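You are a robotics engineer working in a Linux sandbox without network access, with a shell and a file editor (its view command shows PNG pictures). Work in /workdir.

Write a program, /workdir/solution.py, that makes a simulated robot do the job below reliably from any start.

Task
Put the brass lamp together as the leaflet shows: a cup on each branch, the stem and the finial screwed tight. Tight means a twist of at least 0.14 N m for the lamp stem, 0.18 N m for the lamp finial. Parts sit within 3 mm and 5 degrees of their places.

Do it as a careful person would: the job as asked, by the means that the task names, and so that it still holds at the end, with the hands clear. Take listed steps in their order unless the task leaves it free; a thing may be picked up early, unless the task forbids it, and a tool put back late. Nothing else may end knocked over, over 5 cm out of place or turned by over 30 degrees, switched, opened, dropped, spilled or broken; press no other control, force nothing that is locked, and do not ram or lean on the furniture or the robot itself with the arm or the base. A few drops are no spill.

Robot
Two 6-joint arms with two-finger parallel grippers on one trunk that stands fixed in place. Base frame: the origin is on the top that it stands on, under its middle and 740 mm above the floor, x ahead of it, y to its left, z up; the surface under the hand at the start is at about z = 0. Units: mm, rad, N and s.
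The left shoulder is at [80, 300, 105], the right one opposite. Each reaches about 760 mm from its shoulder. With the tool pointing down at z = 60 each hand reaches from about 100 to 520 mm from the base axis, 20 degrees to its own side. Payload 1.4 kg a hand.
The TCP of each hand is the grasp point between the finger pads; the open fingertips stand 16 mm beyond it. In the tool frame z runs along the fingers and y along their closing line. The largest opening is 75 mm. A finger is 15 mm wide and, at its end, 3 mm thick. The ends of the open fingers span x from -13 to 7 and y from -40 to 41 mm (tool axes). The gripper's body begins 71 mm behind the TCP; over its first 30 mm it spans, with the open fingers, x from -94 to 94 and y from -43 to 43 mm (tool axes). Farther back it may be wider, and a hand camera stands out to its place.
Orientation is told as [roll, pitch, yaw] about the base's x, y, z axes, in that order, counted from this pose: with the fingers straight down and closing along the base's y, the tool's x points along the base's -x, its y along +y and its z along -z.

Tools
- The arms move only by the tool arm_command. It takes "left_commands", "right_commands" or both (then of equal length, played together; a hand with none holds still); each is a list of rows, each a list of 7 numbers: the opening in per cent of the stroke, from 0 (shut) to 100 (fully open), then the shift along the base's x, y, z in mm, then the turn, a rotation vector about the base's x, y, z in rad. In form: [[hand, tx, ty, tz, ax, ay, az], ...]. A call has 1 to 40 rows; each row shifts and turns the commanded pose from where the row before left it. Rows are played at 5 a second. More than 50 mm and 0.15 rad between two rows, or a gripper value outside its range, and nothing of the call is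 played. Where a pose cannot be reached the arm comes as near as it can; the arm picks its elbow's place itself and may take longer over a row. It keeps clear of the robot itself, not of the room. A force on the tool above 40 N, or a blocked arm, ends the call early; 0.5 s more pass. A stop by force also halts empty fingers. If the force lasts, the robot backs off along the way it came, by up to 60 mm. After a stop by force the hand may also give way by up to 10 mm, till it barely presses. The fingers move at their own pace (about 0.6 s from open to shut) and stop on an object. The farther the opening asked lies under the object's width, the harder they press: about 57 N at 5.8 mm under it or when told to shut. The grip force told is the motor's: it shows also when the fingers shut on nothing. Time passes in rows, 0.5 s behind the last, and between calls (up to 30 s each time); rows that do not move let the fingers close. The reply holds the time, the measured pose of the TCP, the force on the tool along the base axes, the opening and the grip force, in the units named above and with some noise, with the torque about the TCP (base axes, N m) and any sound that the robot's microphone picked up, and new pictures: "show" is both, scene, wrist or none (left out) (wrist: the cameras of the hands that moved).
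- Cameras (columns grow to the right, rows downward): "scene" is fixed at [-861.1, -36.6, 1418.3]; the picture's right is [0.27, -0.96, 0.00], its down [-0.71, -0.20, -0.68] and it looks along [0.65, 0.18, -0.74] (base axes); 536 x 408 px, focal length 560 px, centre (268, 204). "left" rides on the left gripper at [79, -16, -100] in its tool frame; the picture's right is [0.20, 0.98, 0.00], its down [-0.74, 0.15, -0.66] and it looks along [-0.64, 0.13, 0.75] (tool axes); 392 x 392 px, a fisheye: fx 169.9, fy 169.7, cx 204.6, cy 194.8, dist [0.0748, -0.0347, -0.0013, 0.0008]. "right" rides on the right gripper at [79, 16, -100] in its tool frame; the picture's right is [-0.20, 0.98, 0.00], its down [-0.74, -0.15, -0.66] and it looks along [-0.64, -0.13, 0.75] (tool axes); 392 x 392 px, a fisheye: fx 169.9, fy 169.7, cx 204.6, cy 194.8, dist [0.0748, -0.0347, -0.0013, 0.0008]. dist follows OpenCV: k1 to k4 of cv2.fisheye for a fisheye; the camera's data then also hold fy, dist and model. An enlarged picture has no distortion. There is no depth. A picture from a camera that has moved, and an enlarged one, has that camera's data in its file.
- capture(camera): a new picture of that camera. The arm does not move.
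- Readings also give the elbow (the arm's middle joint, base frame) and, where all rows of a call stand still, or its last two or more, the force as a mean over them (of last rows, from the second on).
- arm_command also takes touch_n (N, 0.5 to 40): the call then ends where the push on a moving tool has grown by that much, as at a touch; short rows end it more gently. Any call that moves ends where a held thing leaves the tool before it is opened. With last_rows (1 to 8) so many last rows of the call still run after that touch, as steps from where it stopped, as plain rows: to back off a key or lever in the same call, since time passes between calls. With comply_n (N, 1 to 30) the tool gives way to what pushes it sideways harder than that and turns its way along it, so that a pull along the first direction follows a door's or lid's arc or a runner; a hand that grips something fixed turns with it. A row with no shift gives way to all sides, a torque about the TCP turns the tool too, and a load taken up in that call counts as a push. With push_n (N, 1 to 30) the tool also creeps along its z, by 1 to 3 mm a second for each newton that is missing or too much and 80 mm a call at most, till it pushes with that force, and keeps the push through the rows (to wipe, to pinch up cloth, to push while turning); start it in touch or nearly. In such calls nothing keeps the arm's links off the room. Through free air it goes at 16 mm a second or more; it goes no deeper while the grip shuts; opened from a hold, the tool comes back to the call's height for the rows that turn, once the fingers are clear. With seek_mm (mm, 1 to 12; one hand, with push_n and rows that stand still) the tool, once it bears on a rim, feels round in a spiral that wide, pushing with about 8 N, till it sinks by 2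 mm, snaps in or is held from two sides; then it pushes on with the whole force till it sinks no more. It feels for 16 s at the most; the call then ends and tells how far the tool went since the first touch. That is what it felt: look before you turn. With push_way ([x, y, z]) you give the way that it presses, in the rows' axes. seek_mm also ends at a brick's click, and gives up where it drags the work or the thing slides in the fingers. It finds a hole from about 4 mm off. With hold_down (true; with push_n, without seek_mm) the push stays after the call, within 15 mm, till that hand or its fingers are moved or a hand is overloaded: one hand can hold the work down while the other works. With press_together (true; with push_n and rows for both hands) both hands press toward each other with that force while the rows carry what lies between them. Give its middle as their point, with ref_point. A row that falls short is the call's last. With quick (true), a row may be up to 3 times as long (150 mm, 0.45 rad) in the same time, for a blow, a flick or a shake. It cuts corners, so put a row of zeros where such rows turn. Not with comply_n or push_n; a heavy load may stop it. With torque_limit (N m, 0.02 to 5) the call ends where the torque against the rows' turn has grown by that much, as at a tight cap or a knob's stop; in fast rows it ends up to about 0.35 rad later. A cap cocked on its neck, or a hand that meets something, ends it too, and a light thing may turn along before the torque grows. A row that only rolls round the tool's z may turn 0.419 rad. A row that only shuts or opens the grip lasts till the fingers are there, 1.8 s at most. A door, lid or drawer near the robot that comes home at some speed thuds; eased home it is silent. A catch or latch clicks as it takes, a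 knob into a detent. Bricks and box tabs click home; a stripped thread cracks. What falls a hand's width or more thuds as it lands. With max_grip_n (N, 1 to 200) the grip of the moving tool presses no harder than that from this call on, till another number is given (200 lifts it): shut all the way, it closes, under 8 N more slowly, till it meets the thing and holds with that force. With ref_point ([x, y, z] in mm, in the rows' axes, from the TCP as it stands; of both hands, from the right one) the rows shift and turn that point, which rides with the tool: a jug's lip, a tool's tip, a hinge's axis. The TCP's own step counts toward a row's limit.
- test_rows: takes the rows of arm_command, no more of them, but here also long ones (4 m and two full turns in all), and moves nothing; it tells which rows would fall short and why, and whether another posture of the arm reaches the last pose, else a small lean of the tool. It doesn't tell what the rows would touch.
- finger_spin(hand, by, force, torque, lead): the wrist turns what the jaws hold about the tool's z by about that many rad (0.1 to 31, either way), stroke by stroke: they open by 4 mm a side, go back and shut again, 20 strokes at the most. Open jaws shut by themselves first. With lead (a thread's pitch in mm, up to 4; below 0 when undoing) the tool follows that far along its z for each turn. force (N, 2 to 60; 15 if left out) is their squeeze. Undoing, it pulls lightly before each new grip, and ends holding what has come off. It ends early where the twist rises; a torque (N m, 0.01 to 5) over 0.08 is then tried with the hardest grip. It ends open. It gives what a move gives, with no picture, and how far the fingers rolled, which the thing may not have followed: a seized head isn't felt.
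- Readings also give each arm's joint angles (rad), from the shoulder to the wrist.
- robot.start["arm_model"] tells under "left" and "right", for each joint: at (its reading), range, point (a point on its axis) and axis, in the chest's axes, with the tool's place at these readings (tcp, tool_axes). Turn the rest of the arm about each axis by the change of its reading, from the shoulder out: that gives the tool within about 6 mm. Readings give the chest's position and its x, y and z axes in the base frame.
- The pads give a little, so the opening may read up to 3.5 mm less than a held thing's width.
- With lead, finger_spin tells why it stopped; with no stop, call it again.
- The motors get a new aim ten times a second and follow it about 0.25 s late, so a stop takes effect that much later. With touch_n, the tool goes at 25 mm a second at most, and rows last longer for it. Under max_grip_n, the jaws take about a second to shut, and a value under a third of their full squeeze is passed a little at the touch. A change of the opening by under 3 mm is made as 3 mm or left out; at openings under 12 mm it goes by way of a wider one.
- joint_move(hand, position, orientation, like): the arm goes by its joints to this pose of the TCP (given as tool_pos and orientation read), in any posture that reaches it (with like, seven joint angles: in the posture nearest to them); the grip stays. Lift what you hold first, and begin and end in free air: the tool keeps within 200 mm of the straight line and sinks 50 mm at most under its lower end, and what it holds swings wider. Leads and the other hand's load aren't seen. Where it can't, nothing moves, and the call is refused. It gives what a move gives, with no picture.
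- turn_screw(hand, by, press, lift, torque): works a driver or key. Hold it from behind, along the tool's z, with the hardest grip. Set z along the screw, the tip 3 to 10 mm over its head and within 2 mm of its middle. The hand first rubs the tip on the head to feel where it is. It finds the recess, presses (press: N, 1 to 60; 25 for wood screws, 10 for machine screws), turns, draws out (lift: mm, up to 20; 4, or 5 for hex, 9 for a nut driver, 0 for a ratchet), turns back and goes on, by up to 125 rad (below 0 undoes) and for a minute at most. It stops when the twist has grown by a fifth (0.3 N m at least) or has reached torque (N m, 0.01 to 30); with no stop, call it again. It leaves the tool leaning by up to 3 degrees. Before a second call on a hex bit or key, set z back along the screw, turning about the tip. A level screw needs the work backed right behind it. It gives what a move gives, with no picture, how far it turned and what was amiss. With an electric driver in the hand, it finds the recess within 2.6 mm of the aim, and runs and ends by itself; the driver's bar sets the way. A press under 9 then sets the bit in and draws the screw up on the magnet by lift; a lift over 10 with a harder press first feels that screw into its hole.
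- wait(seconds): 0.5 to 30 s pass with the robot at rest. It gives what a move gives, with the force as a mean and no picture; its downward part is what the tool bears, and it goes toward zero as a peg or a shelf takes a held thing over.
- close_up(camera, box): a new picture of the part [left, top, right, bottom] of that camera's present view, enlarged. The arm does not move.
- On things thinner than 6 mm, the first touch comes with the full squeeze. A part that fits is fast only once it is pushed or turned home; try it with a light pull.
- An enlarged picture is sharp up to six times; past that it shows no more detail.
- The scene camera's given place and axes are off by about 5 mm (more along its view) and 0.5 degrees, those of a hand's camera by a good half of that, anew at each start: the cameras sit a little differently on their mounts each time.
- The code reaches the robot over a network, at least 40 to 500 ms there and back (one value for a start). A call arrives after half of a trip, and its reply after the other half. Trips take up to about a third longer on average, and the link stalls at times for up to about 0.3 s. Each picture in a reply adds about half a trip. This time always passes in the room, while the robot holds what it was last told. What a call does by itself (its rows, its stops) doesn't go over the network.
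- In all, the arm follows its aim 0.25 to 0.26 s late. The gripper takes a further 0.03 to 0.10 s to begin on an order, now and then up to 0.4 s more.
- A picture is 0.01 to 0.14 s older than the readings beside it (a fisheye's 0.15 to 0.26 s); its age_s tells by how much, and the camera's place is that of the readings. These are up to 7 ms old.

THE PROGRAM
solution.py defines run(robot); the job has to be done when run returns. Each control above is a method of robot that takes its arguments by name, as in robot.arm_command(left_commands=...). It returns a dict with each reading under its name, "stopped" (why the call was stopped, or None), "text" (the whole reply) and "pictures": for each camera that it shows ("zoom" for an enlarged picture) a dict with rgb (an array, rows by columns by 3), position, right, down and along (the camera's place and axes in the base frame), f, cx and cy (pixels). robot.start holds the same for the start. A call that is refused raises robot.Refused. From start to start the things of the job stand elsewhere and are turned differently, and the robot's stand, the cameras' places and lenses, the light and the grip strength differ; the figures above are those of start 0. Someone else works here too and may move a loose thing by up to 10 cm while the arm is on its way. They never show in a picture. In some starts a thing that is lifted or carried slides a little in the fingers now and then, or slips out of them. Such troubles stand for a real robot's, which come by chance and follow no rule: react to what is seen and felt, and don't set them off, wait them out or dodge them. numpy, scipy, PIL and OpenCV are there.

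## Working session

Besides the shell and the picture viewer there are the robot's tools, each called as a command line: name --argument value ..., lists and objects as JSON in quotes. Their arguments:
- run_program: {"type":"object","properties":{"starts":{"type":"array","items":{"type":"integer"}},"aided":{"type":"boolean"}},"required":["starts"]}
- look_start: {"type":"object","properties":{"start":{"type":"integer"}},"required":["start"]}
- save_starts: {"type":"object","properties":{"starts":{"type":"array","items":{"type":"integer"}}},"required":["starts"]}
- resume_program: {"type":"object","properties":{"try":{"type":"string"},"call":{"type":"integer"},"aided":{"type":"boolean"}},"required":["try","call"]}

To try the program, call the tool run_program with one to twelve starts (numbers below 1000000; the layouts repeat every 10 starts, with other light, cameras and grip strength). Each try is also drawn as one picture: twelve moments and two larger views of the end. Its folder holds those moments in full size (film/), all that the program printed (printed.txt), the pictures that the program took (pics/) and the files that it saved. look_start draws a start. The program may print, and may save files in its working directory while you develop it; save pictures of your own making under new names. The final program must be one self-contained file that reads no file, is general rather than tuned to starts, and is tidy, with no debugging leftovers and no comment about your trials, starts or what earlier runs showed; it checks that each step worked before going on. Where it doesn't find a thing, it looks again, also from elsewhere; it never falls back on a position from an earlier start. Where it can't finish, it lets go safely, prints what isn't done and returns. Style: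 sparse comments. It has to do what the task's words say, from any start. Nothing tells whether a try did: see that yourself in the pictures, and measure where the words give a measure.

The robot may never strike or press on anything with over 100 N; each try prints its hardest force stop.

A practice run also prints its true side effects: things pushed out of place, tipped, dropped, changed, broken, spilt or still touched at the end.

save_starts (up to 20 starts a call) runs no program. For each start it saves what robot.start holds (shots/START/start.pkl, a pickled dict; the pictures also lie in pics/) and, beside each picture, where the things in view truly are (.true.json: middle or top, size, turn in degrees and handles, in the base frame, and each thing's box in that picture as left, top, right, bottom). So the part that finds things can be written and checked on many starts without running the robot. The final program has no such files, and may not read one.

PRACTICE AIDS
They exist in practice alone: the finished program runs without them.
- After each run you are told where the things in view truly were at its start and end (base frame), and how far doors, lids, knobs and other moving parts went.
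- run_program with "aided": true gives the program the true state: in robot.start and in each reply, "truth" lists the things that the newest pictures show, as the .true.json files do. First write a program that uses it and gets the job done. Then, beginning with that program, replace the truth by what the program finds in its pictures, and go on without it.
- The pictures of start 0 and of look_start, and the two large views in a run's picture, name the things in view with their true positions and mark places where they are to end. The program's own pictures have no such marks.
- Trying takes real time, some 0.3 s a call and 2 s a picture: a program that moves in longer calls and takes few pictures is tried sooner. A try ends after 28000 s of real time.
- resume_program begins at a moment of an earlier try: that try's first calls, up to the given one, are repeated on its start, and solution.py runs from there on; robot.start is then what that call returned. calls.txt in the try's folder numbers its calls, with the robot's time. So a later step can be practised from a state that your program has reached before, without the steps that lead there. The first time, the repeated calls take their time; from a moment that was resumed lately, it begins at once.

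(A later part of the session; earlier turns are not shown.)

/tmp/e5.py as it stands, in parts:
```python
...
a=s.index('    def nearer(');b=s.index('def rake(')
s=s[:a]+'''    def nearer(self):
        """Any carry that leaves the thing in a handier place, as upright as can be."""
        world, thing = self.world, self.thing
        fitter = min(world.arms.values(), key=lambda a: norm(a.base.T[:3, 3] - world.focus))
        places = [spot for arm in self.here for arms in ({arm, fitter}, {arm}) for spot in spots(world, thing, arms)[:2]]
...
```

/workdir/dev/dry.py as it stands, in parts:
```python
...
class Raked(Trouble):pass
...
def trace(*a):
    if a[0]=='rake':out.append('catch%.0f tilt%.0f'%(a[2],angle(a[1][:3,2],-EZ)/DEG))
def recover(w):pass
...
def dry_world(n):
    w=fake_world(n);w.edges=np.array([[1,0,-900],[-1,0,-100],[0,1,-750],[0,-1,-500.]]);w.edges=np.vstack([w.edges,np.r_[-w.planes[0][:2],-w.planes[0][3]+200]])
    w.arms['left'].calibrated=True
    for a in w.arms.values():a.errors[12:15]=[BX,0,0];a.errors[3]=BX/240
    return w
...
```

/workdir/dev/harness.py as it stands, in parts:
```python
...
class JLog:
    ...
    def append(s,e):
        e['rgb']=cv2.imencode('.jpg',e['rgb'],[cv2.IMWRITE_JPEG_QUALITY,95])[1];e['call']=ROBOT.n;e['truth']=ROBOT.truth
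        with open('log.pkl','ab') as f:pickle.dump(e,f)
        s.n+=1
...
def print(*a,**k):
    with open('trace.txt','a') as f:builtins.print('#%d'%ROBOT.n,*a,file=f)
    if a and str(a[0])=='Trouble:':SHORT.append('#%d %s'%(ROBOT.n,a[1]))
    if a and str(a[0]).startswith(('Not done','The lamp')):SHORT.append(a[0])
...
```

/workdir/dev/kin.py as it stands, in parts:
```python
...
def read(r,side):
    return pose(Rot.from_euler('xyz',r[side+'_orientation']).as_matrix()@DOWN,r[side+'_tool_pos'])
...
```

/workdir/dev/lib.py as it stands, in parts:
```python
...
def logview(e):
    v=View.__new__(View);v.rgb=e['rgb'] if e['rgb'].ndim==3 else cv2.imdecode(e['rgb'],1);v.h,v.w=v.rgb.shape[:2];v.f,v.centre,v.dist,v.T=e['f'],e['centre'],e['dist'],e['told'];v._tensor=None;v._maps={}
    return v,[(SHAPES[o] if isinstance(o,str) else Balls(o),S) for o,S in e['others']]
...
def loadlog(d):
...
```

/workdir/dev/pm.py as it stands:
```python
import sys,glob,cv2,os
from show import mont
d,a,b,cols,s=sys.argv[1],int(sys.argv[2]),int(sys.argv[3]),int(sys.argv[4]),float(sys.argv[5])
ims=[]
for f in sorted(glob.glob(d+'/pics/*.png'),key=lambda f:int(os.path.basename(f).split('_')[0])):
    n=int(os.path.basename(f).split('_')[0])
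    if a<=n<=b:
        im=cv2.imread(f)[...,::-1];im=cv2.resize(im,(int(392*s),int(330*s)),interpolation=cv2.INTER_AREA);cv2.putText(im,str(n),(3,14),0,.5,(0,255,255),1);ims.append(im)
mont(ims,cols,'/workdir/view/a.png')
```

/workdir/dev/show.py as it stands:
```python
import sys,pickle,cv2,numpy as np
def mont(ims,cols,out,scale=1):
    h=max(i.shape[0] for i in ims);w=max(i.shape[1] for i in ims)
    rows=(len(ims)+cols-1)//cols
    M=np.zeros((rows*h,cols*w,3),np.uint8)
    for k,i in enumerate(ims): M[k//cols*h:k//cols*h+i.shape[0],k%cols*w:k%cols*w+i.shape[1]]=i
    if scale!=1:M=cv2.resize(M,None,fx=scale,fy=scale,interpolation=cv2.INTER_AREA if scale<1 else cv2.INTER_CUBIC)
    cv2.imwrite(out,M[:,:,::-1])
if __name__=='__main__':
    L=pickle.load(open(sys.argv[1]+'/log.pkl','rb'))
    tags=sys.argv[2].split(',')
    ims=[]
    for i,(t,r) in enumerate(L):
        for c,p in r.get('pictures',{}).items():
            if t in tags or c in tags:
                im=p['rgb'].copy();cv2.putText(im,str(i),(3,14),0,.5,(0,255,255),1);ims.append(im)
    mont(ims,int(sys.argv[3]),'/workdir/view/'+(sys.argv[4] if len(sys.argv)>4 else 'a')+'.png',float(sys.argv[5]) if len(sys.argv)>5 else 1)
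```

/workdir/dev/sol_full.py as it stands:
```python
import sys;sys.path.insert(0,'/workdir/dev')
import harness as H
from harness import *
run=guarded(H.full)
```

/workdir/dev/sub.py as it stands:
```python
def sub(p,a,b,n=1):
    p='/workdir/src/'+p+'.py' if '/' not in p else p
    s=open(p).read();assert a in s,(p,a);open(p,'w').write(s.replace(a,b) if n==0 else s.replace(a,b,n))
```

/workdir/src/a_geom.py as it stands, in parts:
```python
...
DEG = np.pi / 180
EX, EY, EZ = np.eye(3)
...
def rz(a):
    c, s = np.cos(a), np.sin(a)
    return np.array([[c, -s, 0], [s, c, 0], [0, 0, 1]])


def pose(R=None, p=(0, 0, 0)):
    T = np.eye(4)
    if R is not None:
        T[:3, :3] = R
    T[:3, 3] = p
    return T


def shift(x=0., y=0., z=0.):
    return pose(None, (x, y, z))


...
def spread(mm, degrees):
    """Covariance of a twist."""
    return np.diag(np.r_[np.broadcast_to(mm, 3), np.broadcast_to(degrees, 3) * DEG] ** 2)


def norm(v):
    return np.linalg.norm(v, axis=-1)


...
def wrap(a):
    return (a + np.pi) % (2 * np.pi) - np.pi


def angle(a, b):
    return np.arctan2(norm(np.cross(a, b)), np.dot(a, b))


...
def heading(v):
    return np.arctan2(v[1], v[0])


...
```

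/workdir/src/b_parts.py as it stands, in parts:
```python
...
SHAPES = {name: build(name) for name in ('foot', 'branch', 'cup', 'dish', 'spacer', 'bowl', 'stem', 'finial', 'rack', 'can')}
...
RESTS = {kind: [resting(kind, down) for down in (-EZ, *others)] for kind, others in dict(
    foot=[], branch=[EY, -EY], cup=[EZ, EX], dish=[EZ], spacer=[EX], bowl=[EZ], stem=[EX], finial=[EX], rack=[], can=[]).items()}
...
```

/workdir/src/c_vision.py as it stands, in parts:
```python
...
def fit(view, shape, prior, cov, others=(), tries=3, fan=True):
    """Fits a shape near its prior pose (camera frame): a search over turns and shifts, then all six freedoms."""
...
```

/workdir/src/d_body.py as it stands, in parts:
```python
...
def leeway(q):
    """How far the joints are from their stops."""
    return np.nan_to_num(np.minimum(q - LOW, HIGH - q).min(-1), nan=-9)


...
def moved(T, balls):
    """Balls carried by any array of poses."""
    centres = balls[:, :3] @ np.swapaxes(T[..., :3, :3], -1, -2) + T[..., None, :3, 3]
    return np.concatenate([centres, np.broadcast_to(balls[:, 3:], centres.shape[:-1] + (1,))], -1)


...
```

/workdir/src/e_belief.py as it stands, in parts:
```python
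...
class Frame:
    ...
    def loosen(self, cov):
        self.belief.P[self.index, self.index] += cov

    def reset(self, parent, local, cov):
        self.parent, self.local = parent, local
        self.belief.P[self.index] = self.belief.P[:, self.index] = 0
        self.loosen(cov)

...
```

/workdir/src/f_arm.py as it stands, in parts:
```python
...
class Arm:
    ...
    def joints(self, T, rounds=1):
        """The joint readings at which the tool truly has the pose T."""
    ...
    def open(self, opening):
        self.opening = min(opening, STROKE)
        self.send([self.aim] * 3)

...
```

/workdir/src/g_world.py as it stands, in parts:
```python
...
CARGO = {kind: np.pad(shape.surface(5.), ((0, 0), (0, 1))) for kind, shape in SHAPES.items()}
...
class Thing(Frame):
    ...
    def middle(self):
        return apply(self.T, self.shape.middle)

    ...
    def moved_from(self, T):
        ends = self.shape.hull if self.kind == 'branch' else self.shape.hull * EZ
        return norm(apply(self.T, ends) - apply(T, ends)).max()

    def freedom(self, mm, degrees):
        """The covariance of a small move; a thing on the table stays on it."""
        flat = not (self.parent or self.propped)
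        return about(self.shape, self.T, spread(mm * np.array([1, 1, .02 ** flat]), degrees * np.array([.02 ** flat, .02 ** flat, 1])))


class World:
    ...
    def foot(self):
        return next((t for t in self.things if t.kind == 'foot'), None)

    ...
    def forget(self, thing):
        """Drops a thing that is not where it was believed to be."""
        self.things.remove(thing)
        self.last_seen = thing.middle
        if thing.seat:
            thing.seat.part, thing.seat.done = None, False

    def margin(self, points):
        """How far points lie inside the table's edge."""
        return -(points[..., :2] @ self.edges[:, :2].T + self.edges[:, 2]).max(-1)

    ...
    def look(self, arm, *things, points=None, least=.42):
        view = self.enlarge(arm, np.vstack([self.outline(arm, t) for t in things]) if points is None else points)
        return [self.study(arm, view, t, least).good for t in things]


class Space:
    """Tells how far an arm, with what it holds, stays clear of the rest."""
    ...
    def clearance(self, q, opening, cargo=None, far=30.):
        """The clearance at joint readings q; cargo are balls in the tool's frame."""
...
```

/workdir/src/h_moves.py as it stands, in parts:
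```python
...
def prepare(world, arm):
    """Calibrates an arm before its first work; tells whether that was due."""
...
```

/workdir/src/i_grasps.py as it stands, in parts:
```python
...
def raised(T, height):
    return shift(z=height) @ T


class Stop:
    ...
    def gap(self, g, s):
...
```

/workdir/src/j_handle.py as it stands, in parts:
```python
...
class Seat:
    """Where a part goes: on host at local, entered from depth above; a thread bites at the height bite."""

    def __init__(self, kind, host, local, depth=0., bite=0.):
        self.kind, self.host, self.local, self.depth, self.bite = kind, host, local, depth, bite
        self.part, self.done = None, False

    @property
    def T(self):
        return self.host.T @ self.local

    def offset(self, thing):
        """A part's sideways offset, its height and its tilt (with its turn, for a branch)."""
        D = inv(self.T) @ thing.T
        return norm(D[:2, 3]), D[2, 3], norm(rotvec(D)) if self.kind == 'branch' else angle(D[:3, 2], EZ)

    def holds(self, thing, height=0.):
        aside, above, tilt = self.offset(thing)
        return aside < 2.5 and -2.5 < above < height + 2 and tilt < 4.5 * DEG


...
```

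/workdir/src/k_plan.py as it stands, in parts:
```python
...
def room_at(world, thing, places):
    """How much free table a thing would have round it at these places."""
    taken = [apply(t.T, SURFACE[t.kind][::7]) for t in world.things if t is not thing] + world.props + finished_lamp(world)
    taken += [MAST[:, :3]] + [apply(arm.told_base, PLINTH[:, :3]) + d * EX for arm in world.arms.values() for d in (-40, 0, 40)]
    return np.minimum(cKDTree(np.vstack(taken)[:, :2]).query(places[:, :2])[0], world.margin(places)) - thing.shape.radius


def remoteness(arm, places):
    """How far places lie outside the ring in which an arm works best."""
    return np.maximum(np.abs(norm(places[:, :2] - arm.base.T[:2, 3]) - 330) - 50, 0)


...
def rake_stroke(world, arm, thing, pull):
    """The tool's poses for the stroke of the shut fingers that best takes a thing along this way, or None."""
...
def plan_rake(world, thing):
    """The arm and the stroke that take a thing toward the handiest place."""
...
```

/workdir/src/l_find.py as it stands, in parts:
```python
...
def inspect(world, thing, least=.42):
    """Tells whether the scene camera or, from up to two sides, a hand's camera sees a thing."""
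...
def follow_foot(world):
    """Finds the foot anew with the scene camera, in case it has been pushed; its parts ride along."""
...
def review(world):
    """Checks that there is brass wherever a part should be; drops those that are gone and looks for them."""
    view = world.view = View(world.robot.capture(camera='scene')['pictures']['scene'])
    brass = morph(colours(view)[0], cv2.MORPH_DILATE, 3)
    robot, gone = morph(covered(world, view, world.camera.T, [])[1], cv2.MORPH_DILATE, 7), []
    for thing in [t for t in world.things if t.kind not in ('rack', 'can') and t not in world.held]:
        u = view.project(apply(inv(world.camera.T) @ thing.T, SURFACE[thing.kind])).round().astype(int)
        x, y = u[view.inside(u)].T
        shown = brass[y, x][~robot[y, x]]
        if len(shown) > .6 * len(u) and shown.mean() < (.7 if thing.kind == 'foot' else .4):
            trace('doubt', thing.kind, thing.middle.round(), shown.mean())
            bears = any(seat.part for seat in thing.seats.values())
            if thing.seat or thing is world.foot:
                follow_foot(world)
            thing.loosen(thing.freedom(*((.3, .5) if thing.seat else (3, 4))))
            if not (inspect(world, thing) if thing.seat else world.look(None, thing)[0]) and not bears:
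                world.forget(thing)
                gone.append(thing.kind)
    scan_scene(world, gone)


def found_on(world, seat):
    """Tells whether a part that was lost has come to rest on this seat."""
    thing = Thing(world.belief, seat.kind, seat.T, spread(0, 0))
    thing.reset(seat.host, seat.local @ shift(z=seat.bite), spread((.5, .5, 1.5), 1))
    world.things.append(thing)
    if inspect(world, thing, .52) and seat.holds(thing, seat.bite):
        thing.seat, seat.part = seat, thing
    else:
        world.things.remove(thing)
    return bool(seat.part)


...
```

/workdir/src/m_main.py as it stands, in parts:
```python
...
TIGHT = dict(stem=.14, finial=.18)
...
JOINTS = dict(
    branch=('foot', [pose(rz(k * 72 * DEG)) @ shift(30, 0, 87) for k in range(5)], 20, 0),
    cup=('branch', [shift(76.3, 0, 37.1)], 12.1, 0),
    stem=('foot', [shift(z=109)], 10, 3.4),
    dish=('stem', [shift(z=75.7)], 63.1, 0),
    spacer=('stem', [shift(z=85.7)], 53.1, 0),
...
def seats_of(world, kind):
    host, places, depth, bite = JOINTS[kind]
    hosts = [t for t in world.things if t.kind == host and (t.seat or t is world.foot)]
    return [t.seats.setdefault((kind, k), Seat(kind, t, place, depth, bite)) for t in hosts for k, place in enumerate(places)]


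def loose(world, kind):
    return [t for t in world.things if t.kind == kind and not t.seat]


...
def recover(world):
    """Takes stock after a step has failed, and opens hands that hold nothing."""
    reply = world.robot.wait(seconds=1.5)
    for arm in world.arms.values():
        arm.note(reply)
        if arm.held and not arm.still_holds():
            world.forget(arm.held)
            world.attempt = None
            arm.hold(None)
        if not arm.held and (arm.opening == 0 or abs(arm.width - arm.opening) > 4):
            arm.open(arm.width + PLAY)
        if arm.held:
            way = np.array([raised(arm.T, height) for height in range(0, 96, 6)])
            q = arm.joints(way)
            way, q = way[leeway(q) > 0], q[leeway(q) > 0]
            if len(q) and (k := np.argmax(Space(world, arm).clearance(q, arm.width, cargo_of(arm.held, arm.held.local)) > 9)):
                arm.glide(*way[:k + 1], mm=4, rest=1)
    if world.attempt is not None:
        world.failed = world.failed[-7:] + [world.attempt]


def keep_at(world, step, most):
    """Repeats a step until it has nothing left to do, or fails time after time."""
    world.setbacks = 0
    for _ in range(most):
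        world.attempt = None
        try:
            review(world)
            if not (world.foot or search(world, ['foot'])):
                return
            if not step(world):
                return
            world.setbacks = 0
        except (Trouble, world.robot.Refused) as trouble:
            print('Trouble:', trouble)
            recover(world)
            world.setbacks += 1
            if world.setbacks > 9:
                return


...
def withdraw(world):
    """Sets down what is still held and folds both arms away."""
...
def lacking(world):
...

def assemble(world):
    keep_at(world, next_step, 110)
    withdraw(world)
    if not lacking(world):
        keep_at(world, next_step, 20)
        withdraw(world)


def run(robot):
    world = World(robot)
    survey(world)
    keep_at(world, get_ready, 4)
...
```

```bash
cd /workdir/dev; export OMP_NUM_THREADS=1; PYTHONPATH=. python - <<'EOF'
from sub import sub
sub('k_plan','''    tools = tools[leeway(arm.joints(tools, 2)) > .02]
    for T in (T for k in range(0, min(len(tools), 1500), 50) for T in tools[k:k + 50][space.clearance(arm.joints(tools[k:k + 50], 2), 0, far=6) > 4]):
        way = np.array([raised(T, 28)] + [shift(*d * pull) @ T for d in (0, 25, 50, 75)])
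        q = arm.joints(way, 2)
        if leeway(q).min() > .02 and space.clearance(q, 0).min() > 4:
            trace('rake', T, next(s for s, S in strokes if (S == T).all()), arm.side, round(heading(pull) / DEG))
            return way
''','''    ways = np.array([raised(tools, 28)] + [shift(*d * pull) @ tools for d in (0, 25, 50, 75)])
    q = arm.joints(ways, 2)
    usable = np.flatnonzero(leeway(q).min(0) > .02)
    for some in np.array_split(usable[::1 + len(usable) // 2000], 40):
        for step in (1, 0, 2, 3, 4):
            some = some[space.clearance(q[step, some], 0, far=6) > 4] if len(some) else some
        if len(some):
            trace('rake', tools[some[0]], strokes[some[0]][0], arm.side, round(heading(pull) / DEG))
            return ways[:, some[0]]
''')
EOF
cat > t.py <<'EOF'
exec(open('dry.py').read().split("if __name__=='__main__':\n  for n")[0])
def trace(*a):
    if a[0]=='rake':print('  catch%.0f tilt%.0f'%(a[2],angle(a[1][:3,2],-EZ)/DEG),a[1][:3,3].round(),*a[3:])
for n,kind,p,way in [(2,'finial',None,0),(5,'finial',None,0),(8,'cup',(120,298),0),(8,'cup',(122,298),2),(8,'cup',(122,350),1),(8,'cup',(70,440),0),(8,'spacer',(118,240),1),(8,'cup',(80,60),0),(8,'finial',(116,300),1),(8,'branch',(130,300),1)]:
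    w=dry_world(n);t=loose(w,kind)[0]
    if n==8:w.things=[x for x in w.things if x is t or x.kind!='branch']
    if p:t.reset(None,shift(*p)@RESTS[kind][way],spread(1,1))
    t0=time.time();print(n,kind,t.middle.round(),'toward base',round(heading(w.arms['left'].base.T[:3,3]-t.middle)/DEG))
    try:plan_rake(w,t)
    except Trouble as e:print(e)
    print('  %.1fs'%(time.time()-t0))
EOF
python t.py
```

```text
2 finial [806. 266.  13.] toward base 177
  catch3 tilt69 [808. 268.  29.] left 177
  0.4s
5 finial [800. 355.  13.] toward base -176
  catch2 tilt60 [786. 344.  30.] left -176
  0.6s
8 cup [120. 298.  16.] toward base 178
  catch6 tilt40 [137. 284.  41.] left -2
  3.0s
8 cup [122. 298.  17.] toward base 178
  catch4 tilt40 [145. 307.  19.] left -2
  3.2s
8 cup [122. 350.  16.] toward base -141
  catch2 tilt40 [124. 359.  44.] left 39
  3.0s
8 cup [ 70. 440.  16.] toward base -94
  catch13 tilt25 [ 69. 449.  35.] left 86
  2.7s
8 spacer [118. 240.  18.] toward base 134
  catch1 tilt40 [125. 238.  48.] left -46
  2.8s
8 cup [80. 60. 16.] toward base 95
  catch12 tilt39 [101. 105.  20.] left -115
  3.1s
8 finial [116. 300.  12.] toward base 180
the finial is out of reach
  24.8s
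8 branch [130. 300.   7.] toward base 180
  catch15 tilt20 [148. 313.  20.] left 30
  2.6s
```

```bash
cd /workdir/dev; export OMP_NUM_THREADS=1; cat > t.py <<'EOF'
exec(open('dry.py').read().split("if __name__=='__main__':\n  for n")[0])
def trace(*a):
    if a[0]=='rake':print('  catch%.0f tilt%.0f'%(a[2],angle(a[1][:3,2],-EZ)/DEG),a[1][:3,3].round(),*a[3:])
for n,kind,p,way,BX in [(2,'finial',None,0,0),(5,'finial',None,0,0),(2,'finial',None,0,-18),(5,'finial',None,0,-18),(8,'cup',(120,298),0,0),(8,'finial',(116,300),1,0),(8,'spacer',(118,240),1,0)]:
    w=dry_world(n);t=loose(w,kind)[0]
    if n==8:w.things=[x for x in w.things if x is t or x.kind!='branch']
    if p:t.reset(None,shift(*p)@RESTS[kind][way],spread(1,1))
    h=heading(w.arms['left'].base.T[:3,3]-t.middle);print(n,kind,t.middle.round(),BX,'toward base',round(h/DEG))
    for a in range(-90,91,30):
        for arm in w.arms.values():rake_stroke(w,arm,t,rz(h+a*DEG+np.pi*(n==8))@EX)
EOF
python t.py
```

```text
2 finial [806. 266.  13.] 0 toward base 177
  catch10 tilt63 [792. 236.  21.] left 87
  catch2 tilt63 [799. 265.  32.] left 147
  catch3 tilt69 [808. 268.  29.] left 177
  catch3 tilt63 [804. 274.  31.] left -153
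  catch4 tilt66 [794. 276.  31.] left -123
  catch11 tilt60 [795. 309.  24.] left -93
5 finial [800. 355.  13.] 0 toward base -176
  catch12 tilt66 [794. 316.  15.] left 94
  catch5 tilt72 [809. 326.  29.] left 124
  catch3 tilt60 [788. 345.  31.] left 154
  catch2 tilt60 [786. 344.  30.] left -176
  catch3 tilt75 [808. 366.  28.] left -146
  catch11 tilt72 [801. 376.  18.] left -116
  catch13 tilt66 [789. 382.  15.] left -86
2 finial [806. 266.  13.] -18 toward base 177
5 finial [800. 355.  13.] -18 toward base -176
  catch4 tilt78 [790. 346.  28.] left -86
8 cup [120. 298.  16.] 0 toward base 178
  catch3 tilt40 [140. 289.  45.] left -62
  catch7 tilt40 [138. 303.  41.] left -32
  catch6 tilt40 [137. 284.  41.] left -2
8 finial [116. 300.  12.] 0 toward base 180
8 spacer [118. 240.  18.] 0 toward base 134
  catch12 tilt20 [133. 266.  20.] left -106
  catch3 tilt20 [122. 246.  47.] left -76
  catch1 tilt40 [125. 238.  48.] left -46
  catch3 tilt40 [119. 228.  48.] left 44
```

```bash
cd /workdir/dev; export OMP_NUM_THREADS=1; PYTHONPATH=. python - <<'EOF'
from sub import sub
sub('k_plan','''    for k in np.argsort(-scores - world.rng.random(len(pulls)) * 10 * world.setbacks)[:7]:
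        for arm in arms:
            way = rake_stroke(world, arm, thing, pulls[k])
            if way is not None:
                return arm, way
''','''    scores -= sum(25 * (pulls @ pull > .95) for place, pull in world.raked if norm(place - thing.middle) < 10)
    for pull in pulls[np.argsort(-scores)[:8]]:
        for arm in arms:
            way = rake_stroke(world, arm, thing, pull)
            if way is not None:
                return arm, way, pull
''')
sub('k_plan','''    (arm, way), before = plan_rake(world, thing), thing.T
    if prepare(world, arm):
        return
''','''    (arm, way, pull), before = plan_rake(world, thing), thing.T
    if prepare(world, arm):
        return
    world.raked.append((thing.middle, pull))
''')
sub('k_plan','''        if thing.moved_from(before) > 4:
            return
''','''        if thing.moved_from(before) > 4:
            return world.raked.pop()
''')
sub('k_plan','''    ends = thing.middle + 60 * pulls
''','')
sub('k_plan','''remoteness(arms[0], ends)''','''remoteness(arms[0], thing.middle + 60 * pulls)''')
sub('g_world','''        # the grasps in which a part has swung round
        self.blamed = []
''','''        # the grasps in which a part has swung round, and the sweeps made so far
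        self.blamed, self.raked = [], []
''')
EOF
cat > t.py <<'EOF'
from lib import *
import glob
# cup fits on empty pegs and on filled ones, scene close-ups
for d in sorted(glob.glob('../runs/036_*')+glob.glob('../runs/031_*')):
    L=loadlog(d);pres=[];ab=[]
    for e in L:
        if e['side']=='scene' and 'prior' in e:
            P=(e['cam']@e['T'])[2,3]
            if e['kind']=='cup' and abs(P-124)<3:pres.append((round(e['q'],2)))
            if e['kind']=='branch' and abs(P-87)<2 and len(ab)<12:
                v,o=logview(e);T=e['T']@shift(76.3,0,37.1)
                f=fit(v,SHAPES['cup'],T,spread((.6,.6,1),1),o);ab.append((round(f.quality,2),f.count))
    print(d[-2:],'present',pres[:16],'absent',[a for a in ab if a[1]>30])
EOF
python t.py | sed 's/np.float64//g; s/[()]//g'
```

```text
50 present [0.73, 0.74, 0.7, 0.69] absent [0.17, 260]
53 present [0.7, 0.68, 0.74, 0.7, 0.73] absent [0.18, 271, 0.13, 150, 0.09, 263, 0.14, 281, 0.22, 233, 0.21, 199, 0.2, 194, 0.14, 236, 0.17, 176, 0.21, 167, 0.09, 216, 0.11, 179]
54 present [0.71, 0.79, 0.75, 0.71, 0.74] absent []
57 present [] absent []
58 present [0.72, 0.72, 0.72, 0.72] absent []
59 present [0.74, 0.78, 0.74, 0.74, 0.69] absent [0.15, 256, 0.25, 86, 0.18, 106, 0.02, 90, 0.12, 91, 0.09, 67, 0.15, 182, 0.23, 162, 0.24, 158, 0.24, 134, 0.25, 135]
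57 present [0.78, 0.73, 0.05, 0.73, 0.48] absent [0.05, 280, 0.21, 206, 0.09, 243, 0.16, 211, 0.06, 233, 0.06, 204, 0.08, 191, 0.21, 198, 0.23, 161]
60 present [0.34, 0.71, 0.75, 0.74] absent [0.15, 254, 0.09, 262, 0.11, 112, 0.05, 264, 0.09, 191, 0.06, 221, 0.1, 182, 0.11, 164, 0.06, 190, 0.09, 149, 0.13, 132, 0.18, 181]
62 present [0.74, 0.71, 0.71, 0.7, 0.0] absent [0.17, 253, 0.22, 131, 0.19, 159]
63 present [0.75, 0.6] absent [0.17, 119, 0.26, 69]
65 present [0.72, 0.73, 0.7, 0.74, 0.72] absent [0.12, 184, 0.14, 147, 0.18, 141, 0.13, 157, 0.18, 146, 0.08, 204, 0.14, 162, 0.17, 155, 0.13, 168]
66 present [0.73, 0.73, 0.73, 0.37, 0.73] absent [0.12, 262, 0.17, 214, 0.1, 212, 0.13, 190, 0.16, 146, 0.25, 139, 0.68, 257, 0.05, 108, 0.1, 83, 0.09, 79, 0.22, 64, 0.24, 58]
```

```bash
cd /workdir/dev; export OMP_NUM_THREADS=1; PYTHONPATH=. python - <<'EOF'
from sub import sub
sub('l_find','''def found_on(world, seat):''','''def audit(world):
    """Fits each part that could have been knocked off the lamp in a new picture; drops those that are gone."""
    world.shaken = False
    tops = [t for t in world.things if t.seat and t.kind in ('branch', 'cup', *TIGHT) and not t.bears]
    if tops:
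        follow_foot(world)
    for thing in tops:
        thing.loosen(thing.freedom(.3, .5))
        if not inspect(world, thing):
            world.forget(thing)
        elif thing.kind not in TIGHT and not thing.seat.holds(thing, .5):
            thing.seat.part = thing.seat = None
        trace('audit', thing.kind, thing.middle.round(), thing in world.things, thing.seat and np.round(thing.seat.offset(thing), 2))


def found_on(world, seat):''')
sub('l_find','''            bears = any(seat.part for seat in thing.seats.values())
''','')
sub('l_find','''world.look(None, thing)[0]) and not bears:''','''world.look(None, thing)[0]) and not thing.bears:''')
sub('g_world','''    @property
    def lift(self):''','''    @property
    def bears(self):
        return any(seat.part for seat in self.seats.values())

    @property
    def lift(self):''')
sub('g_world','''        self.blamed, self.raked = [], []
''','''        self.blamed, self.raked = [], []
        # whether a mishap may have knocked something off the lamp
        self.shaken = False
''')
sub('m_main','''    reply = world.robot.wait(seconds=1.5)
''','''    reply = world.robot.wait(seconds=1.5)
    world.shaken |= bool(world.held)
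''')
sub('m_main','''                return
            if not step(world):''','''                return
            if world.shaken and not world.held:
                audit(world)
            if not step(world):''')
sub('m_main','''def assemble(world):
    keep_at(world, next_step, 110)
    withdraw(world)
    if not lacking(world):
        keep_at(world, next_step, 20)
        withdraw(world)
''','''def assemble(world):
    """Builds the lamp, looks it over with the arms folded away, and mends what is amiss."""
    for most in (110, 30, 20):
        keep_at(world, next_step, most)
        withdraw(world)
        keep_at(world, audit, 3)
        world.failed = []
        if not (world.foot and lacking(world)):
            break
    withdraw(world)
''')
EOF
grep -n "last_seen" ../src/*.py
```

```text
../src/g_world.py:56:        self.leaflet = self.wall = self.edges = self.last_seen = None
../src/g_world.py:91:        self.last_seen = thing.middle
../src/l_find.py:275:    near = world.focus if world.last_seen is None else world.last_seen
../src/m_main.py:105:    near = [seat for seat in seats if world.last_seen is not None and norm(seat.T[:2, 3] - world.last_seen[:2]) < 50]
../src/m_main.py:107:    world.last_seen = None
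../src/m_main.py:118:        if len(loose(world, kind)) < len(empty) and (world.last_seen is not None or not loose(world, kind)):
```

```bash
cd /workdir/dev; export OMP_NUM_THREADS=1; PYTHONPATH=. python - <<'EOF'
from sub import sub
sub('l_find','''    tops = [t for t in world.things if t.seat and t.kind in ('branch', 'cup', *TIGHT) and not t.bears]
    if tops:
        follow_foot(world)
    for thing in tops:
        thing.loosen''','''    fitted = [t for kind in (*TIGHT, 'cup', 'branch') for t in world.things if t.seat and t.kind == kind]
    if fitted:
        follow_foot(world)
    for thing in (t for t in fitted if not t.bears):
        thing.loosen''')
EOF
cat > t.py <<'EOF'
exec(open('dry.py').read().split("if __name__=='__main__':\n  for n")[0])
def audit(w):pass
def travel(w,a,q):
    t=w.rk;out.append('RAKE');t.reset(None,shift(*(45*w.raked[-1][1]))@t.T,spread(1,1));raise Raked('')
def print_(*a):pass
_print=print
def print(*a,**k):
    if a[0]!='Trouble:' or str(a[1]):_print(*a,**k)
n=int(sys.argv[1]);rng=np.random.default_rng(n)
for trial in range(int(sys.argv[2])):
    w=dry_world(n);out=[];t0=time.time()
    for kind in JOINTS:
        for seat,t in zip(seats_of(w,kind),loose(w,kind)):t.reset(seat.host,seat.local,spread(1,1));t.seat=seat;seat.part=t;seat.done=True
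    t=[x for x in w.things if x.kind=='cup'][trial%5];t.seat.part=None;t.seat=None
    a=rng.uniform(0,6.28);way=trial%3;r=rng.uniform(85,110)
    t.reset(None,pose(rz(rng.uniform(0,6.28)),w.foot.T[:3,3]+r*rz(a)@EX)@RESTS['cup'][way],spread(1,1))
    rel=wrap(a-heading(w.foot.middle-w.arms['left'].base.T[:3,3]))/DEG
    keep_at(w,next_step,12);print(n,'way',way,'rel %.0f r %.0f'%(rel,r),lacking(w),'%.0fs'%(time.time()-t0),*out,flush=True)
EOF
(timeout 500 python t.py 5 9 > /tmp/d1.txt & timeout 500 python t.py 8 9 > /tmp/d2.txt; wait); cat /tmp/d1.txt /tmp/d2.txt | uniq -c | cut -c5-220
```

```text
  1 5 way 0 rel -51 r 105 [] 2s cup:16
  1 5 way 1 rel 122 r 86 [] 3s cup(362,274>266,547,100,z0)[23]:7 cup:24
  1 5 way 2 rel 166 r 86 [] 8s catch12 tilt42 RAKE cup(341,269>345,520,66,z0):18 cup:19
  1 5 way 0 rel 18 r 101 [] 3s Rcup(483,189>160,40,0,z0):3 cup:25
  1 5 way 1 rel 175 r 109 [] 6s cup(281,233>73,87,100,z0)[23]:13 cup:16
  1 5 way 2 rel -37 r 95 [] 12s catch13 tilt75 RAKE catch10 tilt50 RAKE cup(350,86>300,580,0,z0):16 cup:27
  1 5 way 0 rel -98 r 87 [] 3s Rcup(343,112>200,-20,0,z0):20 cup:27
  1 5 way 1 rel 117 r 107 [] 4s cup(367,296>266,547,100,z0):14 cup:21
  1 5 way 2 rel -97 r 107 [] 4s cup(335,93>280,525,66,z0):8 cup:27
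  1 8 way 0 rel 134 r 110 [] 1s cup:23
  8 Trouble: the cup is out of reach
  1 8 way 1 rel -60 r 107 ['1 x cup not fitted'] 386s catch12 tilt50 RAKE catch13 tilt78 RAKE
  1 8 way 2 rel 174 r 94 [] 3s cup(256,252>300,565,66,z0)[23]:4 cup:25
  1 8 way 0 rel -171 r 91 [] 3s cup(253,228>360,499,0,z0):22 cup:26
  1 8 way 1 rel 83 r 90 [] 2s cup(379,298>346,507,100,z0)[23]:13 cup:26
  1 8 way 2 rel 169 r 91 [] 0s cup:24
  1 8 way 0 rel -126 r 101 [] 1s cup:23
  1 8 way 1 rel 71 r 94 [] 6s catch13 tilt50 RAKE cup(420,252>346,507,100,z0)[23]:-2 cup:25
  1 8 way 2 rel 23 r 90 [] 16s catch11 tilt20 RAKE catch10 tilt20 RAKE cup(422,312>312,587,66,z0)[23]:7 cup(300,580>360,500,0,z0):26 cup:26
```

```bash
cd /workdir/dev; export OMP_NUM_THREADS=1; PYTHONPATH=. python - <<'EOF'
from sub import sub
sub('k_plan','''    room = np.min([room_at(world, thing, thing.middle + d * pulls) for d in (35, 70)], 0)
    scores = .3 * np.minimum(room, 50) + .7 * np.minimum(room + 10, 0) - remoteness(arms[0], thing.middle + 60 * pulls)
    scores -= sum(25 * (pulls @ pull > .95) for place, pull in world.raked if norm(place - thing.middle) < 10)
    for pull in pulls[np.argsort(-scores)[:8]]:
''','''    ends = thing.middle + 60 * pulls
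    scores = .3 * np.minimum(room_at(world, thing, ends), 50) + .3 * np.minimum(norm(ends - world.foot.T[:3, 3]), 200) - remoteness(arms[0], ends)
    scores -= sum(25 * (pulls @ pull > .95) for place, pull in world.raked if norm(place - thing.middle) < 10)
    fixed = Space(world, arms[0], [t for t in world.things if t.kind in JOINTS and not t.seat] + arms)
    free = [fixed.gap(moved(shift(*d * pulls[k] + 3 * EZ) @ thing.T, CARGO[thing.kind])) for k in range(len(pulls)) for d in (30, 45, 60)]
    free = (np.reshape(free, (len(pulls), -1)).min(1) > 3) & (world.margin(ends) > 40)
    for pull in pulls[free][np.argsort(-scores[free])[:8]]:
''')
EOF
sed -i 's/for trial in range(int(sys.argv\[2\])):/for trial in range(int(sys.argv[2])):/' t.py; sed -i "s/out.append('catch%.0f tilt%.0f'%(a\[2\],angle(a\[1\]\[:3,2\],-EZ)\/DEG))/out.append('catch%.0f tilt%.0f %s %d'%(a[2],angle(a[1][:3,2],-EZ)\/DEG,a[3][0],a[4]))/" dry.py
(timeout 500 python t.py 5 12 > /tmp/d1.txt & timeout 500 python t.py 8 12 > /tmp/d2.txt; wait); cat /tmp/d1.txt /tmp/d2.txt | grep -E "RAKE|Trouble|not" | uniq -c | cut -c5-220; python dry.py 2 5 | cut -c1-170
```

```text
  1 5 way 2 rel 166 r 86 [] 8s catch12 tilt42 l 46 RAKE cup(341,269>345,520,66,z0):18 cup:19
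  1 5 way 2 rel -37 r 95 [] 12s catch13 tilt75 r -177 RAKE catch7 tilt50 l -120 RAKE cup:17
  1 5 way 0 rel -19 r 107 [] 10s catch12 tilt50 r -143 RAKE Rcup(430,97>200,-20,0,z0):15 cup:27
  1 8 way 1 rel -60 r 107 [] 10s catch2 tilt50 l -121 RAKE cup(345,73>120,55,100,z0)[23]:6 cup:28
  1 8 way 1 rel 71 r 94 [] 29s catch12 tilt50 l 149 RAKE cup(360,315>346,507,100,z0)[23]:7 cup:25
  1 8 way 2 rel 23 r 90 [] 17s catch11 tilt20 l 109 RAKE catch10 tilt20 l 85 RAKE cup(422,312>312,587,66,z0)[23]:7 cup(300,580>360,500,0,z0):26 cup:26
Trouble: 
Trouble: 
Trouble: 
2 [] 19s catch3 tilt69 l 177 RAKE catch8 tilt60 l 177 RAKE catch11 tilt51 l 177 RAKE fin(731,269>251,520,92,z0)[58]:5 |6s bra:30 bra:28 bra[22]:23 bra[22]:21 bra(796,356>
Trouble: 
Trouble: 
Trouble: 
5 [] 16s catch2 tilt60 l -176 RAKE catch4 tilt60 l -176 RAKE catch8 tilt60 l -176 RAKE |4s bra:28 bra:28 bra[22]:22 bra[22]:21 bra[22]:19 cup:28 cup:28 cup:27 cup:26 cup:
```

```bash
cd /workdir; cp dev/sol_full.py solution.py
```

```text
(no output)
```

run_program --starts '[112,108,115,102,105,107]' --aided true

```text
start 112: the program ran to its end; ended at 1794 s after 1527 calls; force stops 0; side effects: none; picture: runs/038_start112/film.png
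truly, at the start (base frame, mm): lamp foot middle [389.0, 156.0, 60.0], turned -137.0 degrees; lamp branch middle [796.0, 356.0, 21.0], turned 41.0 degrees; oil cup middle [230.0, 98.0, 16.0], turned 23.0 degrees; lamp branch middle [333.0, 360.0, 21.0], turned 20.0 degrees; oil cup middle [179.0, 227.0, 16.0], turned -7.0 degrees; lamp branch middle [576.0, 158.0, 21.0], turned 150.0 degrees; oil cup middle [181.0, -152.0, 16.0], turned -161.0 degrees; lamp branch middle [663.0, 507.0, 21.0], turned -67.0 degrees; oil cup middle [432.0, 15.0, 16.0], turned 38.0 degrees; lamp branch middle [446.0, 287.0, 21.0], turned 113.0 degrees; oil cup middle [286.0, 257.0, 16.0], turned 97.0 degrees; drip dish middle [295.0, -29.0, 5.0], turned 180.0 degrees; ball spacer middle [406.0, 488.0, 11.0], turned -175.0 degrees; oil bowl middle [266.0, -239.0, 11.0], turned 81.0 degrees; lamp stem middle [690.0, 349.0, 14.0], turned -113.0 degrees; lamp finial middle [806.0, 266.0, 13.0], turned -18.0 degrees
truly, at the end (base frame, mm): lamp foot middle [362.0, 207.0, 60.0], turned -134.0 degrees; lamp branch middle [820.0, 346.0, 7.0], turned 52.0 degrees; oil cup middle [230.0, 98.0, 16.0], turned 23.0 degrees; lamp branch middle [282.0, 429.0, 7.0], turned -69.0 degrees; oil cup middle [179.0, 227.0, 16.0], turned -7.0 degrees; lamp branch middle [603.0, 187.0, 7.0], turned 142.0 degrees; oil cup middle [181.0, -152.0, 16.0], turned -161.0 degrees; lamp branch middle [661.0, 502.0, 7.0], turned -104.0 degrees; oil cup middle [432.0, 15.0, 16.0], turned 38.0 degrees; lamp branch middle [470.0, 293.0, 8.0], turned 122.0 degrees; oil cup middle [286.0, 257.0, 16.0], turned 97.0 degrees; drip dish middle [295.0, -29.0, 5.0], turned 180.0 degrees; ball spacer middle [406.0, 488.0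, 11.0], turned -175.0 degrees; oil bowl middle [266.0, -239.0, 11.0], turned 81.0 degrees; lamp stem middle [690.0, 349.0, 14.0], turned -113.0 degrees; lamp finial middle [803.0, 266.0, 12.0], turned -17.0 degrees
calls 1527 time 1793 real 1329 cpu 273; #1413 missed the branch; #1428 missed the branch; #1439 the branch is not where it was; #1454 the branch has moved; #1460 the branch has moved; #1466 the branch has moved; #1481 missed the branch; #1487 the branch has moved; #1502 missed the branch; #1508 the branch has moved; #1523 missed the branch; Not done: 5 x branch not fitted, 5 x cup not fitted, 1 x stem not fitted, 1 x dish not fitted, 1 x spacer not fitted, 1 x bowl not fitted, 1 x finial not fitted.

start 108: the program ran to its end; ended at 1487 s after 1174 calls; force stops 0; side effects: none; picture: runs/038_start108/film.png
truly, at the start (base frame, mm): lamp foot middle [344.0, 216.0, 60.0], turned 137.0 degrees; lamp branch middle [652.0, 345.0, 21.0], turned 66.0 degrees; oil cup middle [192.0, 261.0, 16.0], turned -113.0 degrees; lamp branch middle [373.0, 353.0, 21.0], turned 132.0 degrees; oil cup middle [-34.0, 148.0, 16.0], turned -26.0 degrees; lamp branch middle [449.0, 302.0, 21.0], turned 39.0 degrees; oil cup middle [140.0, -12.0, 16.0], turned 55.0 degrees; lamp branch middle [615.0, 607.0, 21.0], turned -64.0 degrees; oil cup middle [162.0, 131.0, 16.0], turned 170.0 degrees; lamp branch middle [180.0, 377.0, 21.0], turned 114.0 degrees; oil cup middle [197.0, -104.0, 16.0], turned -78.0 degrees; drip dish middle [518.0, 270.0, 5.0], turned 71.0 degrees; ball spacer middle [281.0, 307.0, 11.0], turned -102.0 degrees; oil bowl middle [276.0, 57.0, 11.0], turned 51.0 degrees; lamp stem middle [386.0, 38.0, 14.0], turned -122.0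 degrees; lamp finial middle [274.0, 435.0, 13.0], turned -2.0 degrees
truly, at the end (base frame, mm): lamp foot middle [344.0, 217.0, 60.0], turned 137.0 degrees; lamp branch middle [374.0, 280.0, 112.0], turned 65.0 degrees; oil cup middle [250.0, 164.0, 138.0], turned -84.0 degrees; lamp branch middle [293.0, 265.0, 112.0], turned 137.0 degrees; oil cup middle [390.0, 314.0, 138.0], turned 73.0 degrees; lamp branch middle [414.0, 208.0, 112.0], turned -7.0 degrees; oil cup middle [451.0, 204.0, 138.0], turned 128.0 degrees; lamp branch middle [358.0, 148.0, 112.0], turned -79.0 degrees; oil cup middle [266.0, 290.0, 138.0], turned -100.0 degrees; lamp branch middle [283.0, 182.0, 112.0], turned -151.0 degrees; oil cup middle [365.0, 111.0, 138.0], turned -36.0 degrees; drip dish middle [344.0, 217.0, 189.0], turned 89.0 degrees; ball spacer middle [345.0, 216.0, 205.0], turned -173.0 degrees; oil bowl middle [345.0, 217.0, 227.0], turned 92.0 degrees; lamp stem middle [344.0, 217.0, 179.0], turned 161.0 degrees; lamp finial middle [344.0, 217.0, 267.0], turned 33.0 degrees
calls 1174 time 1487 real 1441 cpu 137; #643 the spacer cannot be set down as it is held; #678 the spacer has moved; #692 the spacer has moved; #719 the spacer is not where it was; #798 stopped in row 5 (left hand): the held thing left the tool; the commanded pose is now the measured one; #825 the bowl is not where it was; The lamp is assembled.

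start 115: the program ran to its end; ended at 1575 s after 993 calls; force stops 0; side effects: none; picture: runs/038_start115/film.png
truly, at the start (base frame, mm): lamp foot middle [382.0, 190.0, 60.0], turned -138.0 degrees; lamp branch middle [703.0, 477.0, 21.0], turned -128.0 degrees; oil cup middle [486.0, 56.0, 16.0], turned -71.0 degrees; lamp branch middle [320.0, 344.0, 21.0], turned -33.0 degrees; oil cup middle [295.0, 3.0, 16.0], turned 52.0 degrees; lamp branch middle [494.0, 243.0, 21.0], turned -40.0 degrees; oil cup middle [110.0, 133.0, 16.0], turned 123.0 degrees; lamp branch middle [530.0, 455.0, 34.0], turned -109.0 degrees; oil cup middle [249.0, 269.0, 16.0], turned 35.0 degrees; lamp branch middle [620.0, 373.0, 21.0], turned -134.0 degrees; oil cup middle [122.0, -66.0, 16.0], turned 128.0 degrees; drip dish middle [250.0, 142.0, 5.0], turned -140.0 degrees; ball spacer middle [557.0, 130.0, 11.0], turned -76.0 degrees; oil bowl middle [177.0, 35.0, 11.0], turned 36.0 degrees; lamp stem middle [419.0, 493.0, 14.0], turned 5.0 degrees; lamp finial middle [800.0, 355.0, 13.0], turned -137.0 degrees
truly, at the end (base frame, mm): lamp foot middle [382.0, 190.0, 60.0], turned -138.0 degrees; lamp branch middle [330.0, 143.0, 112.0], turned -138.0 degrees; oil cup middle [289.0, 244.0, 138.0], turned -75.0 degrees; lamp branch middle [397.0, 259.0, 112.0], turned 78.0 degrees; oil cup middle [405.0, 296.0, 138.0], turned 110.0 degrees; lamp branch middle [452.0, 198.0, 112.0], turned 6.0 degrees; oil cup middle [489.0, 202.0, 138.0], turned 152.0 degrees; lamp branch middle [411.0, 126.0, 112.0], turned -66.0 degrees; oil cup middle [303.0, 117.0, 138.0], turned 45.0 degrees; lamp branch middle [321.0, 226.0, 112.0], turned 150.0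 degrees; oil cup middle [426.0, 93.0, 138.0], turned 172.0 degrees; drip dish middle [383.0, 191.0, 189.0], turned -142.0 degrees; ball spacer middle [383.0, 190.0, 205.0], turned -125.0 degrees; oil bowl middle [383.0, 191.0, 227.0], turned 92.0 degrees; lamp stem middle [382.0, 190.0, 179.0], turned 175.0 degrees; lamp finial middle [382.0, 190.0, 267.0], turned 53.0 degrees
calls 993 time 1569 real 1395 cpu 96; #189 the branch has moved; #488 the stem has moved; The lamp is assembled.

start 102: the program ran to its end; ended at 1355 s after 1038 calls; force stops 0; side effects: none; picture: runs/038_start102/film.png
truly, at the start (base frame, mm): lamp foot middle [389.0, 156.0, 60.0], turned -137.0 degrees; lamp branch middle [796.0, 356.0, 21.0], turned 41.0 degrees; oil cup middle [230.0, 98.0, 16.0], turned 23.0 degrees; lamp branch middle [333.0, 360.0, 21.0], turned 20.0 degrees; oil cup middle [179.0, 227.0, 16.0], turned -7.0 degrees; lamp branch middle [576.0, 158.0, 21.0], turned 150.0 degrees; oil cup middle [181.0, -152.0, 16.0], turned -161.0 degrees; lamp branch middle [663.0, 507.0, 21.0], turned -67.0 degrees; oil cup middle [432.0, 15.0, 16.0], turned 38.0 degrees; lamp branch middle [446.0, 287.0, 21.0], turned 113.0 degrees; oil cup middle [286.0, 257.0, 16.0], turned 97.0 degrees; drip dish middle [295.0, -29.0, 5.0], turned 180.0 degrees; ball spacer middle [406.0, 488.0, 11.0], turned -175.0 degrees; oil bowl middle [266.0, -239.0, 11.0], turned 81.0 degrees; lamp stem middle [690.0, 349.0, 14.0], turned -113.0 degrees; lamp finial middle [806.0, 266.0, 13.0], turned -18.0 degrees
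truly, at the end (base frame, mm): lamp foot middle [333.0, 95.0, 60.0], turned -139.0 degrees; lamp branch middle [361.0, 30.0, 112.0], turned -67.0 degrees; oil cup middle [252.0, 24.0, 138.0], turned -23.0 degrees; lamp branch middle [403.0, 101.0, 112.0], turned 5.0 degrees; oil cup middle [440.0, 105.0, 138.0], turned -57.0 degrees; lamp branch middle [348.0, 163.0, 112.0], turned 77.0 degrees; oil cup middle [376.0, -4.0, 138.0], turned -132.0 degrees; lamp branch middle [280.0, 48.0, 112.0], turned -139.0 degrees; oil cup middle [357.0, 199.0, 138.0], turned 94.0 degrees; lamp branch middle [272.0, 131.0, 112.0], turned 149.0 degrees; oil cup middle [240.0, 150.0, 138.0], turned 85.0 degrees; drip dish middle [332.0, 95.0, 189.0], turned 117.0 degrees; ball spacer middle [333.0, 94.0, 205.0], turned 111.0 degrees; oil bowl middle [334.0, 94.0, 227.0], turned 103.0 degrees; lamp stem middle [333.0, 95.0, 179.0], turned 101.0 degrees; lamp finial middle [333.0, 95.0, 267.0], turned -8.0 degrees
calls 1038 time 1354 real 1240 cpu 114; The lamp is assembled.

start 105: the program ran to its end; ended at 1522 s after 1044 calls; force stops 0; side effects: none; picture: runs/038_start105/film.png
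truly, at the start (base frame, mm): lamp foot middle [382.0, 190.0, 60.0], turned -138.0 degrees; lamp branch middle [703.0, 477.0, 21.0], turned -128.0 degrees; oil cup middle [486.0, 56.0, 16.0], turned -71.0 degrees; lamp branch middle [320.0, 344.0, 21.0], turned -33.0 degrees; oil cup middle [295.0, 3.0, 16.0], turned 52.0 degrees; lamp branch middle [494.0, 243.0, 21.0], turned -40.0 degrees; oil cup middle [110.0, 133.0, 16.0], turned 123.0 degrees; lamp branch middle [530.0, 455.0, 34.0], turned -109.0 degrees; oil cup middle [249.0, 269.0, 16.0], turned 35.0 degrees; lamp branch middle [620.0, 373.0, 21.0], turned -134.0 degrees; oil cup middle [122.0, -66.0, 16.0], turned 128.0 degrees; drip dish middle [250.0, 142.0, 5.0], turned -140.0 degrees; ball spacer middle [557.0, 130.0, 11.0], turned -76.0 degrees; oil bowl middle [177.0, 35.0, 11.0], turned 36.0 degrees; lamp stem middle [419.0, 493.0, 14.0], turned 5.0 degrees; lamp finial middle [800.0, 355.0, 13.0], turned -137.0 degrees
truly, at the end (base frame, mm): lamp foot middle [382.0, 190.0, 60.0], turned -138.0 degrees; lamp branch middle [330.0, 143.0, 112.0], turned -138.0 degrees; oil cup middle [303.0, 118.0, 138.0], turned -94.0 degrees; lamp branch middle [397.0, 259.0, 112.0], turned 78.0 degrees; oil cup middle [404.0, 295.0, 138.0], turned 109.0 degrees; lamp branch middle [452.0, 198.0, 112.0], turned 6.0 degrees; oil cup middle [289.0, 243.0, 138.0], turned 156.0 degrees; lamp branch middle [411.0, 126.0, 112.0], turned -66.0 degrees; oil cup middle [427.0, 92.0, 138.0], turned 58.0 degrees; lamp branch middle [321.0, 225.0, 112.0], turned 150.0 degrees; oil cup middle [489.0, 202.0, 138.0], turned -159.0 degrees; drip dish middle [383.0, 190.0, 189.0], turned -149.0 degrees; ball spacer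 middle [383.0, 190.0, 205.0], turned -122.0 degrees; oil bowl middle [382.0, 190.0, 227.0], turned 77.0 degrees; lamp stem middle [382.0, 190.0, 179.0], turned 160.0 degrees; lamp finial middle [382.0, 190.0, 267.0], turned 147.0 degrees
calls 1044 time 1518 real 1312 cpu 87; #208 the branch has moved; The lamp is assembled.

start 107: the program ran to its end; ended at 1883 s after 1354 calls; force stops 0; side effects: none; picture: runs/038_start107/film.png
truly, at the start (base frame, mm): lamp foot middle [339.0, 156.0, 60.0], turned -135.0 degrees; lamp branch middle [565.0, 420.0, 33.0], turned -157.0 degrees; oil cup middle [297.0, 270.0, 16.0], turned -46.0 degrees; lamp branch middle [306.0, 468.0, 21.0], turned 16.0 degrees; lamp branch middle [707.0, 249.0, 21.0], turned -53.0 degrees; oil cup middle [124.0, 173.0, 16.0], turned 162.0 degrees; lamp branch middle [210.0, 234.0, 21.0], turned 98.0 degrees; oil cup middle [397.0, 1.0, 16.0], turned -178.0 degrees; lamp branch middle [563.0, 190.0, 21.0], turned 98.0 degrees; oil cup middle [154.0, 20.0, 16.0], turned -54.0 degrees; drip dish middle [288.0, -65.0, 5.0], turned 128.0 degrees; ball spacer middle [479.0, 132.0, 11.0], turned -94.0 degrees; oil bowl middle [308.0, -226.0, 11.0], turned 46.0 degrees; lamp stem middle [586.0, 306.0, 14.0], turned 11.0 degrees; lamp finial middle [445.0, 217.0, 13.0], turned 102.0 degrees; branch holder middle [488.0, 389.0, 13.0], turned -135.0 degrees
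truly, at the end (base frame, mm): lamp foot middle [339.0, 156.0, 60.0], turned -135.0 degrees; lamp branch middle [277.0, 188.0, 112.0], turned 153.0 degrees; oil cup middle [446.0, 172.0, 138.0], turned -26.0 degrees; lamp branch middle [409.0, 166.0, 112.0], turned 9.0 degrees; oil cup middle [388.0, 60.0, 138.0], turned -15.0 degrees; lamp branch middle [371.0, 93.0, 112.0], turned -63.0 degrees; oil cup middle [357.0, 262.0, 138.0], turned 175.0 degrees; lamp branch middle [351.0, 225.0, 112.0], turned 81.0 degrees; oil cup middle [263.0, 80.0, 138.0], turned 167.0 degrees; lamp branch middle [289.0, 106.0, 112.0], turned -135.0 degrees; oil cup middle [244.0, 205.0, 138.0], turned -9.0 degrees; drip dish middle [339.0, 155.0, 189.0], turned 163.0 degrees; ball spacer middle [340.0, 155.0, 205.0], turned -50.0 degrees; oil bowl middle [340.0, 155.0, 227.0], turned 126.0 degrees; lamp stem middle [339.0, 156.0, 179.0], turned 153.0 degrees; lamp finial middle [339.0, 156.0, 267.0], turned 31.0 degrees
calls 1354 time 1883 real 1765 cpu 140; #156 the branch has moved; #514 the cup is not where it was; #815 the spacer has moved; #889 the spacer does not go home; #944 the spacer cannot be set down as it is held; #977 the spacer is not where it was; The lamp is assembled.
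```

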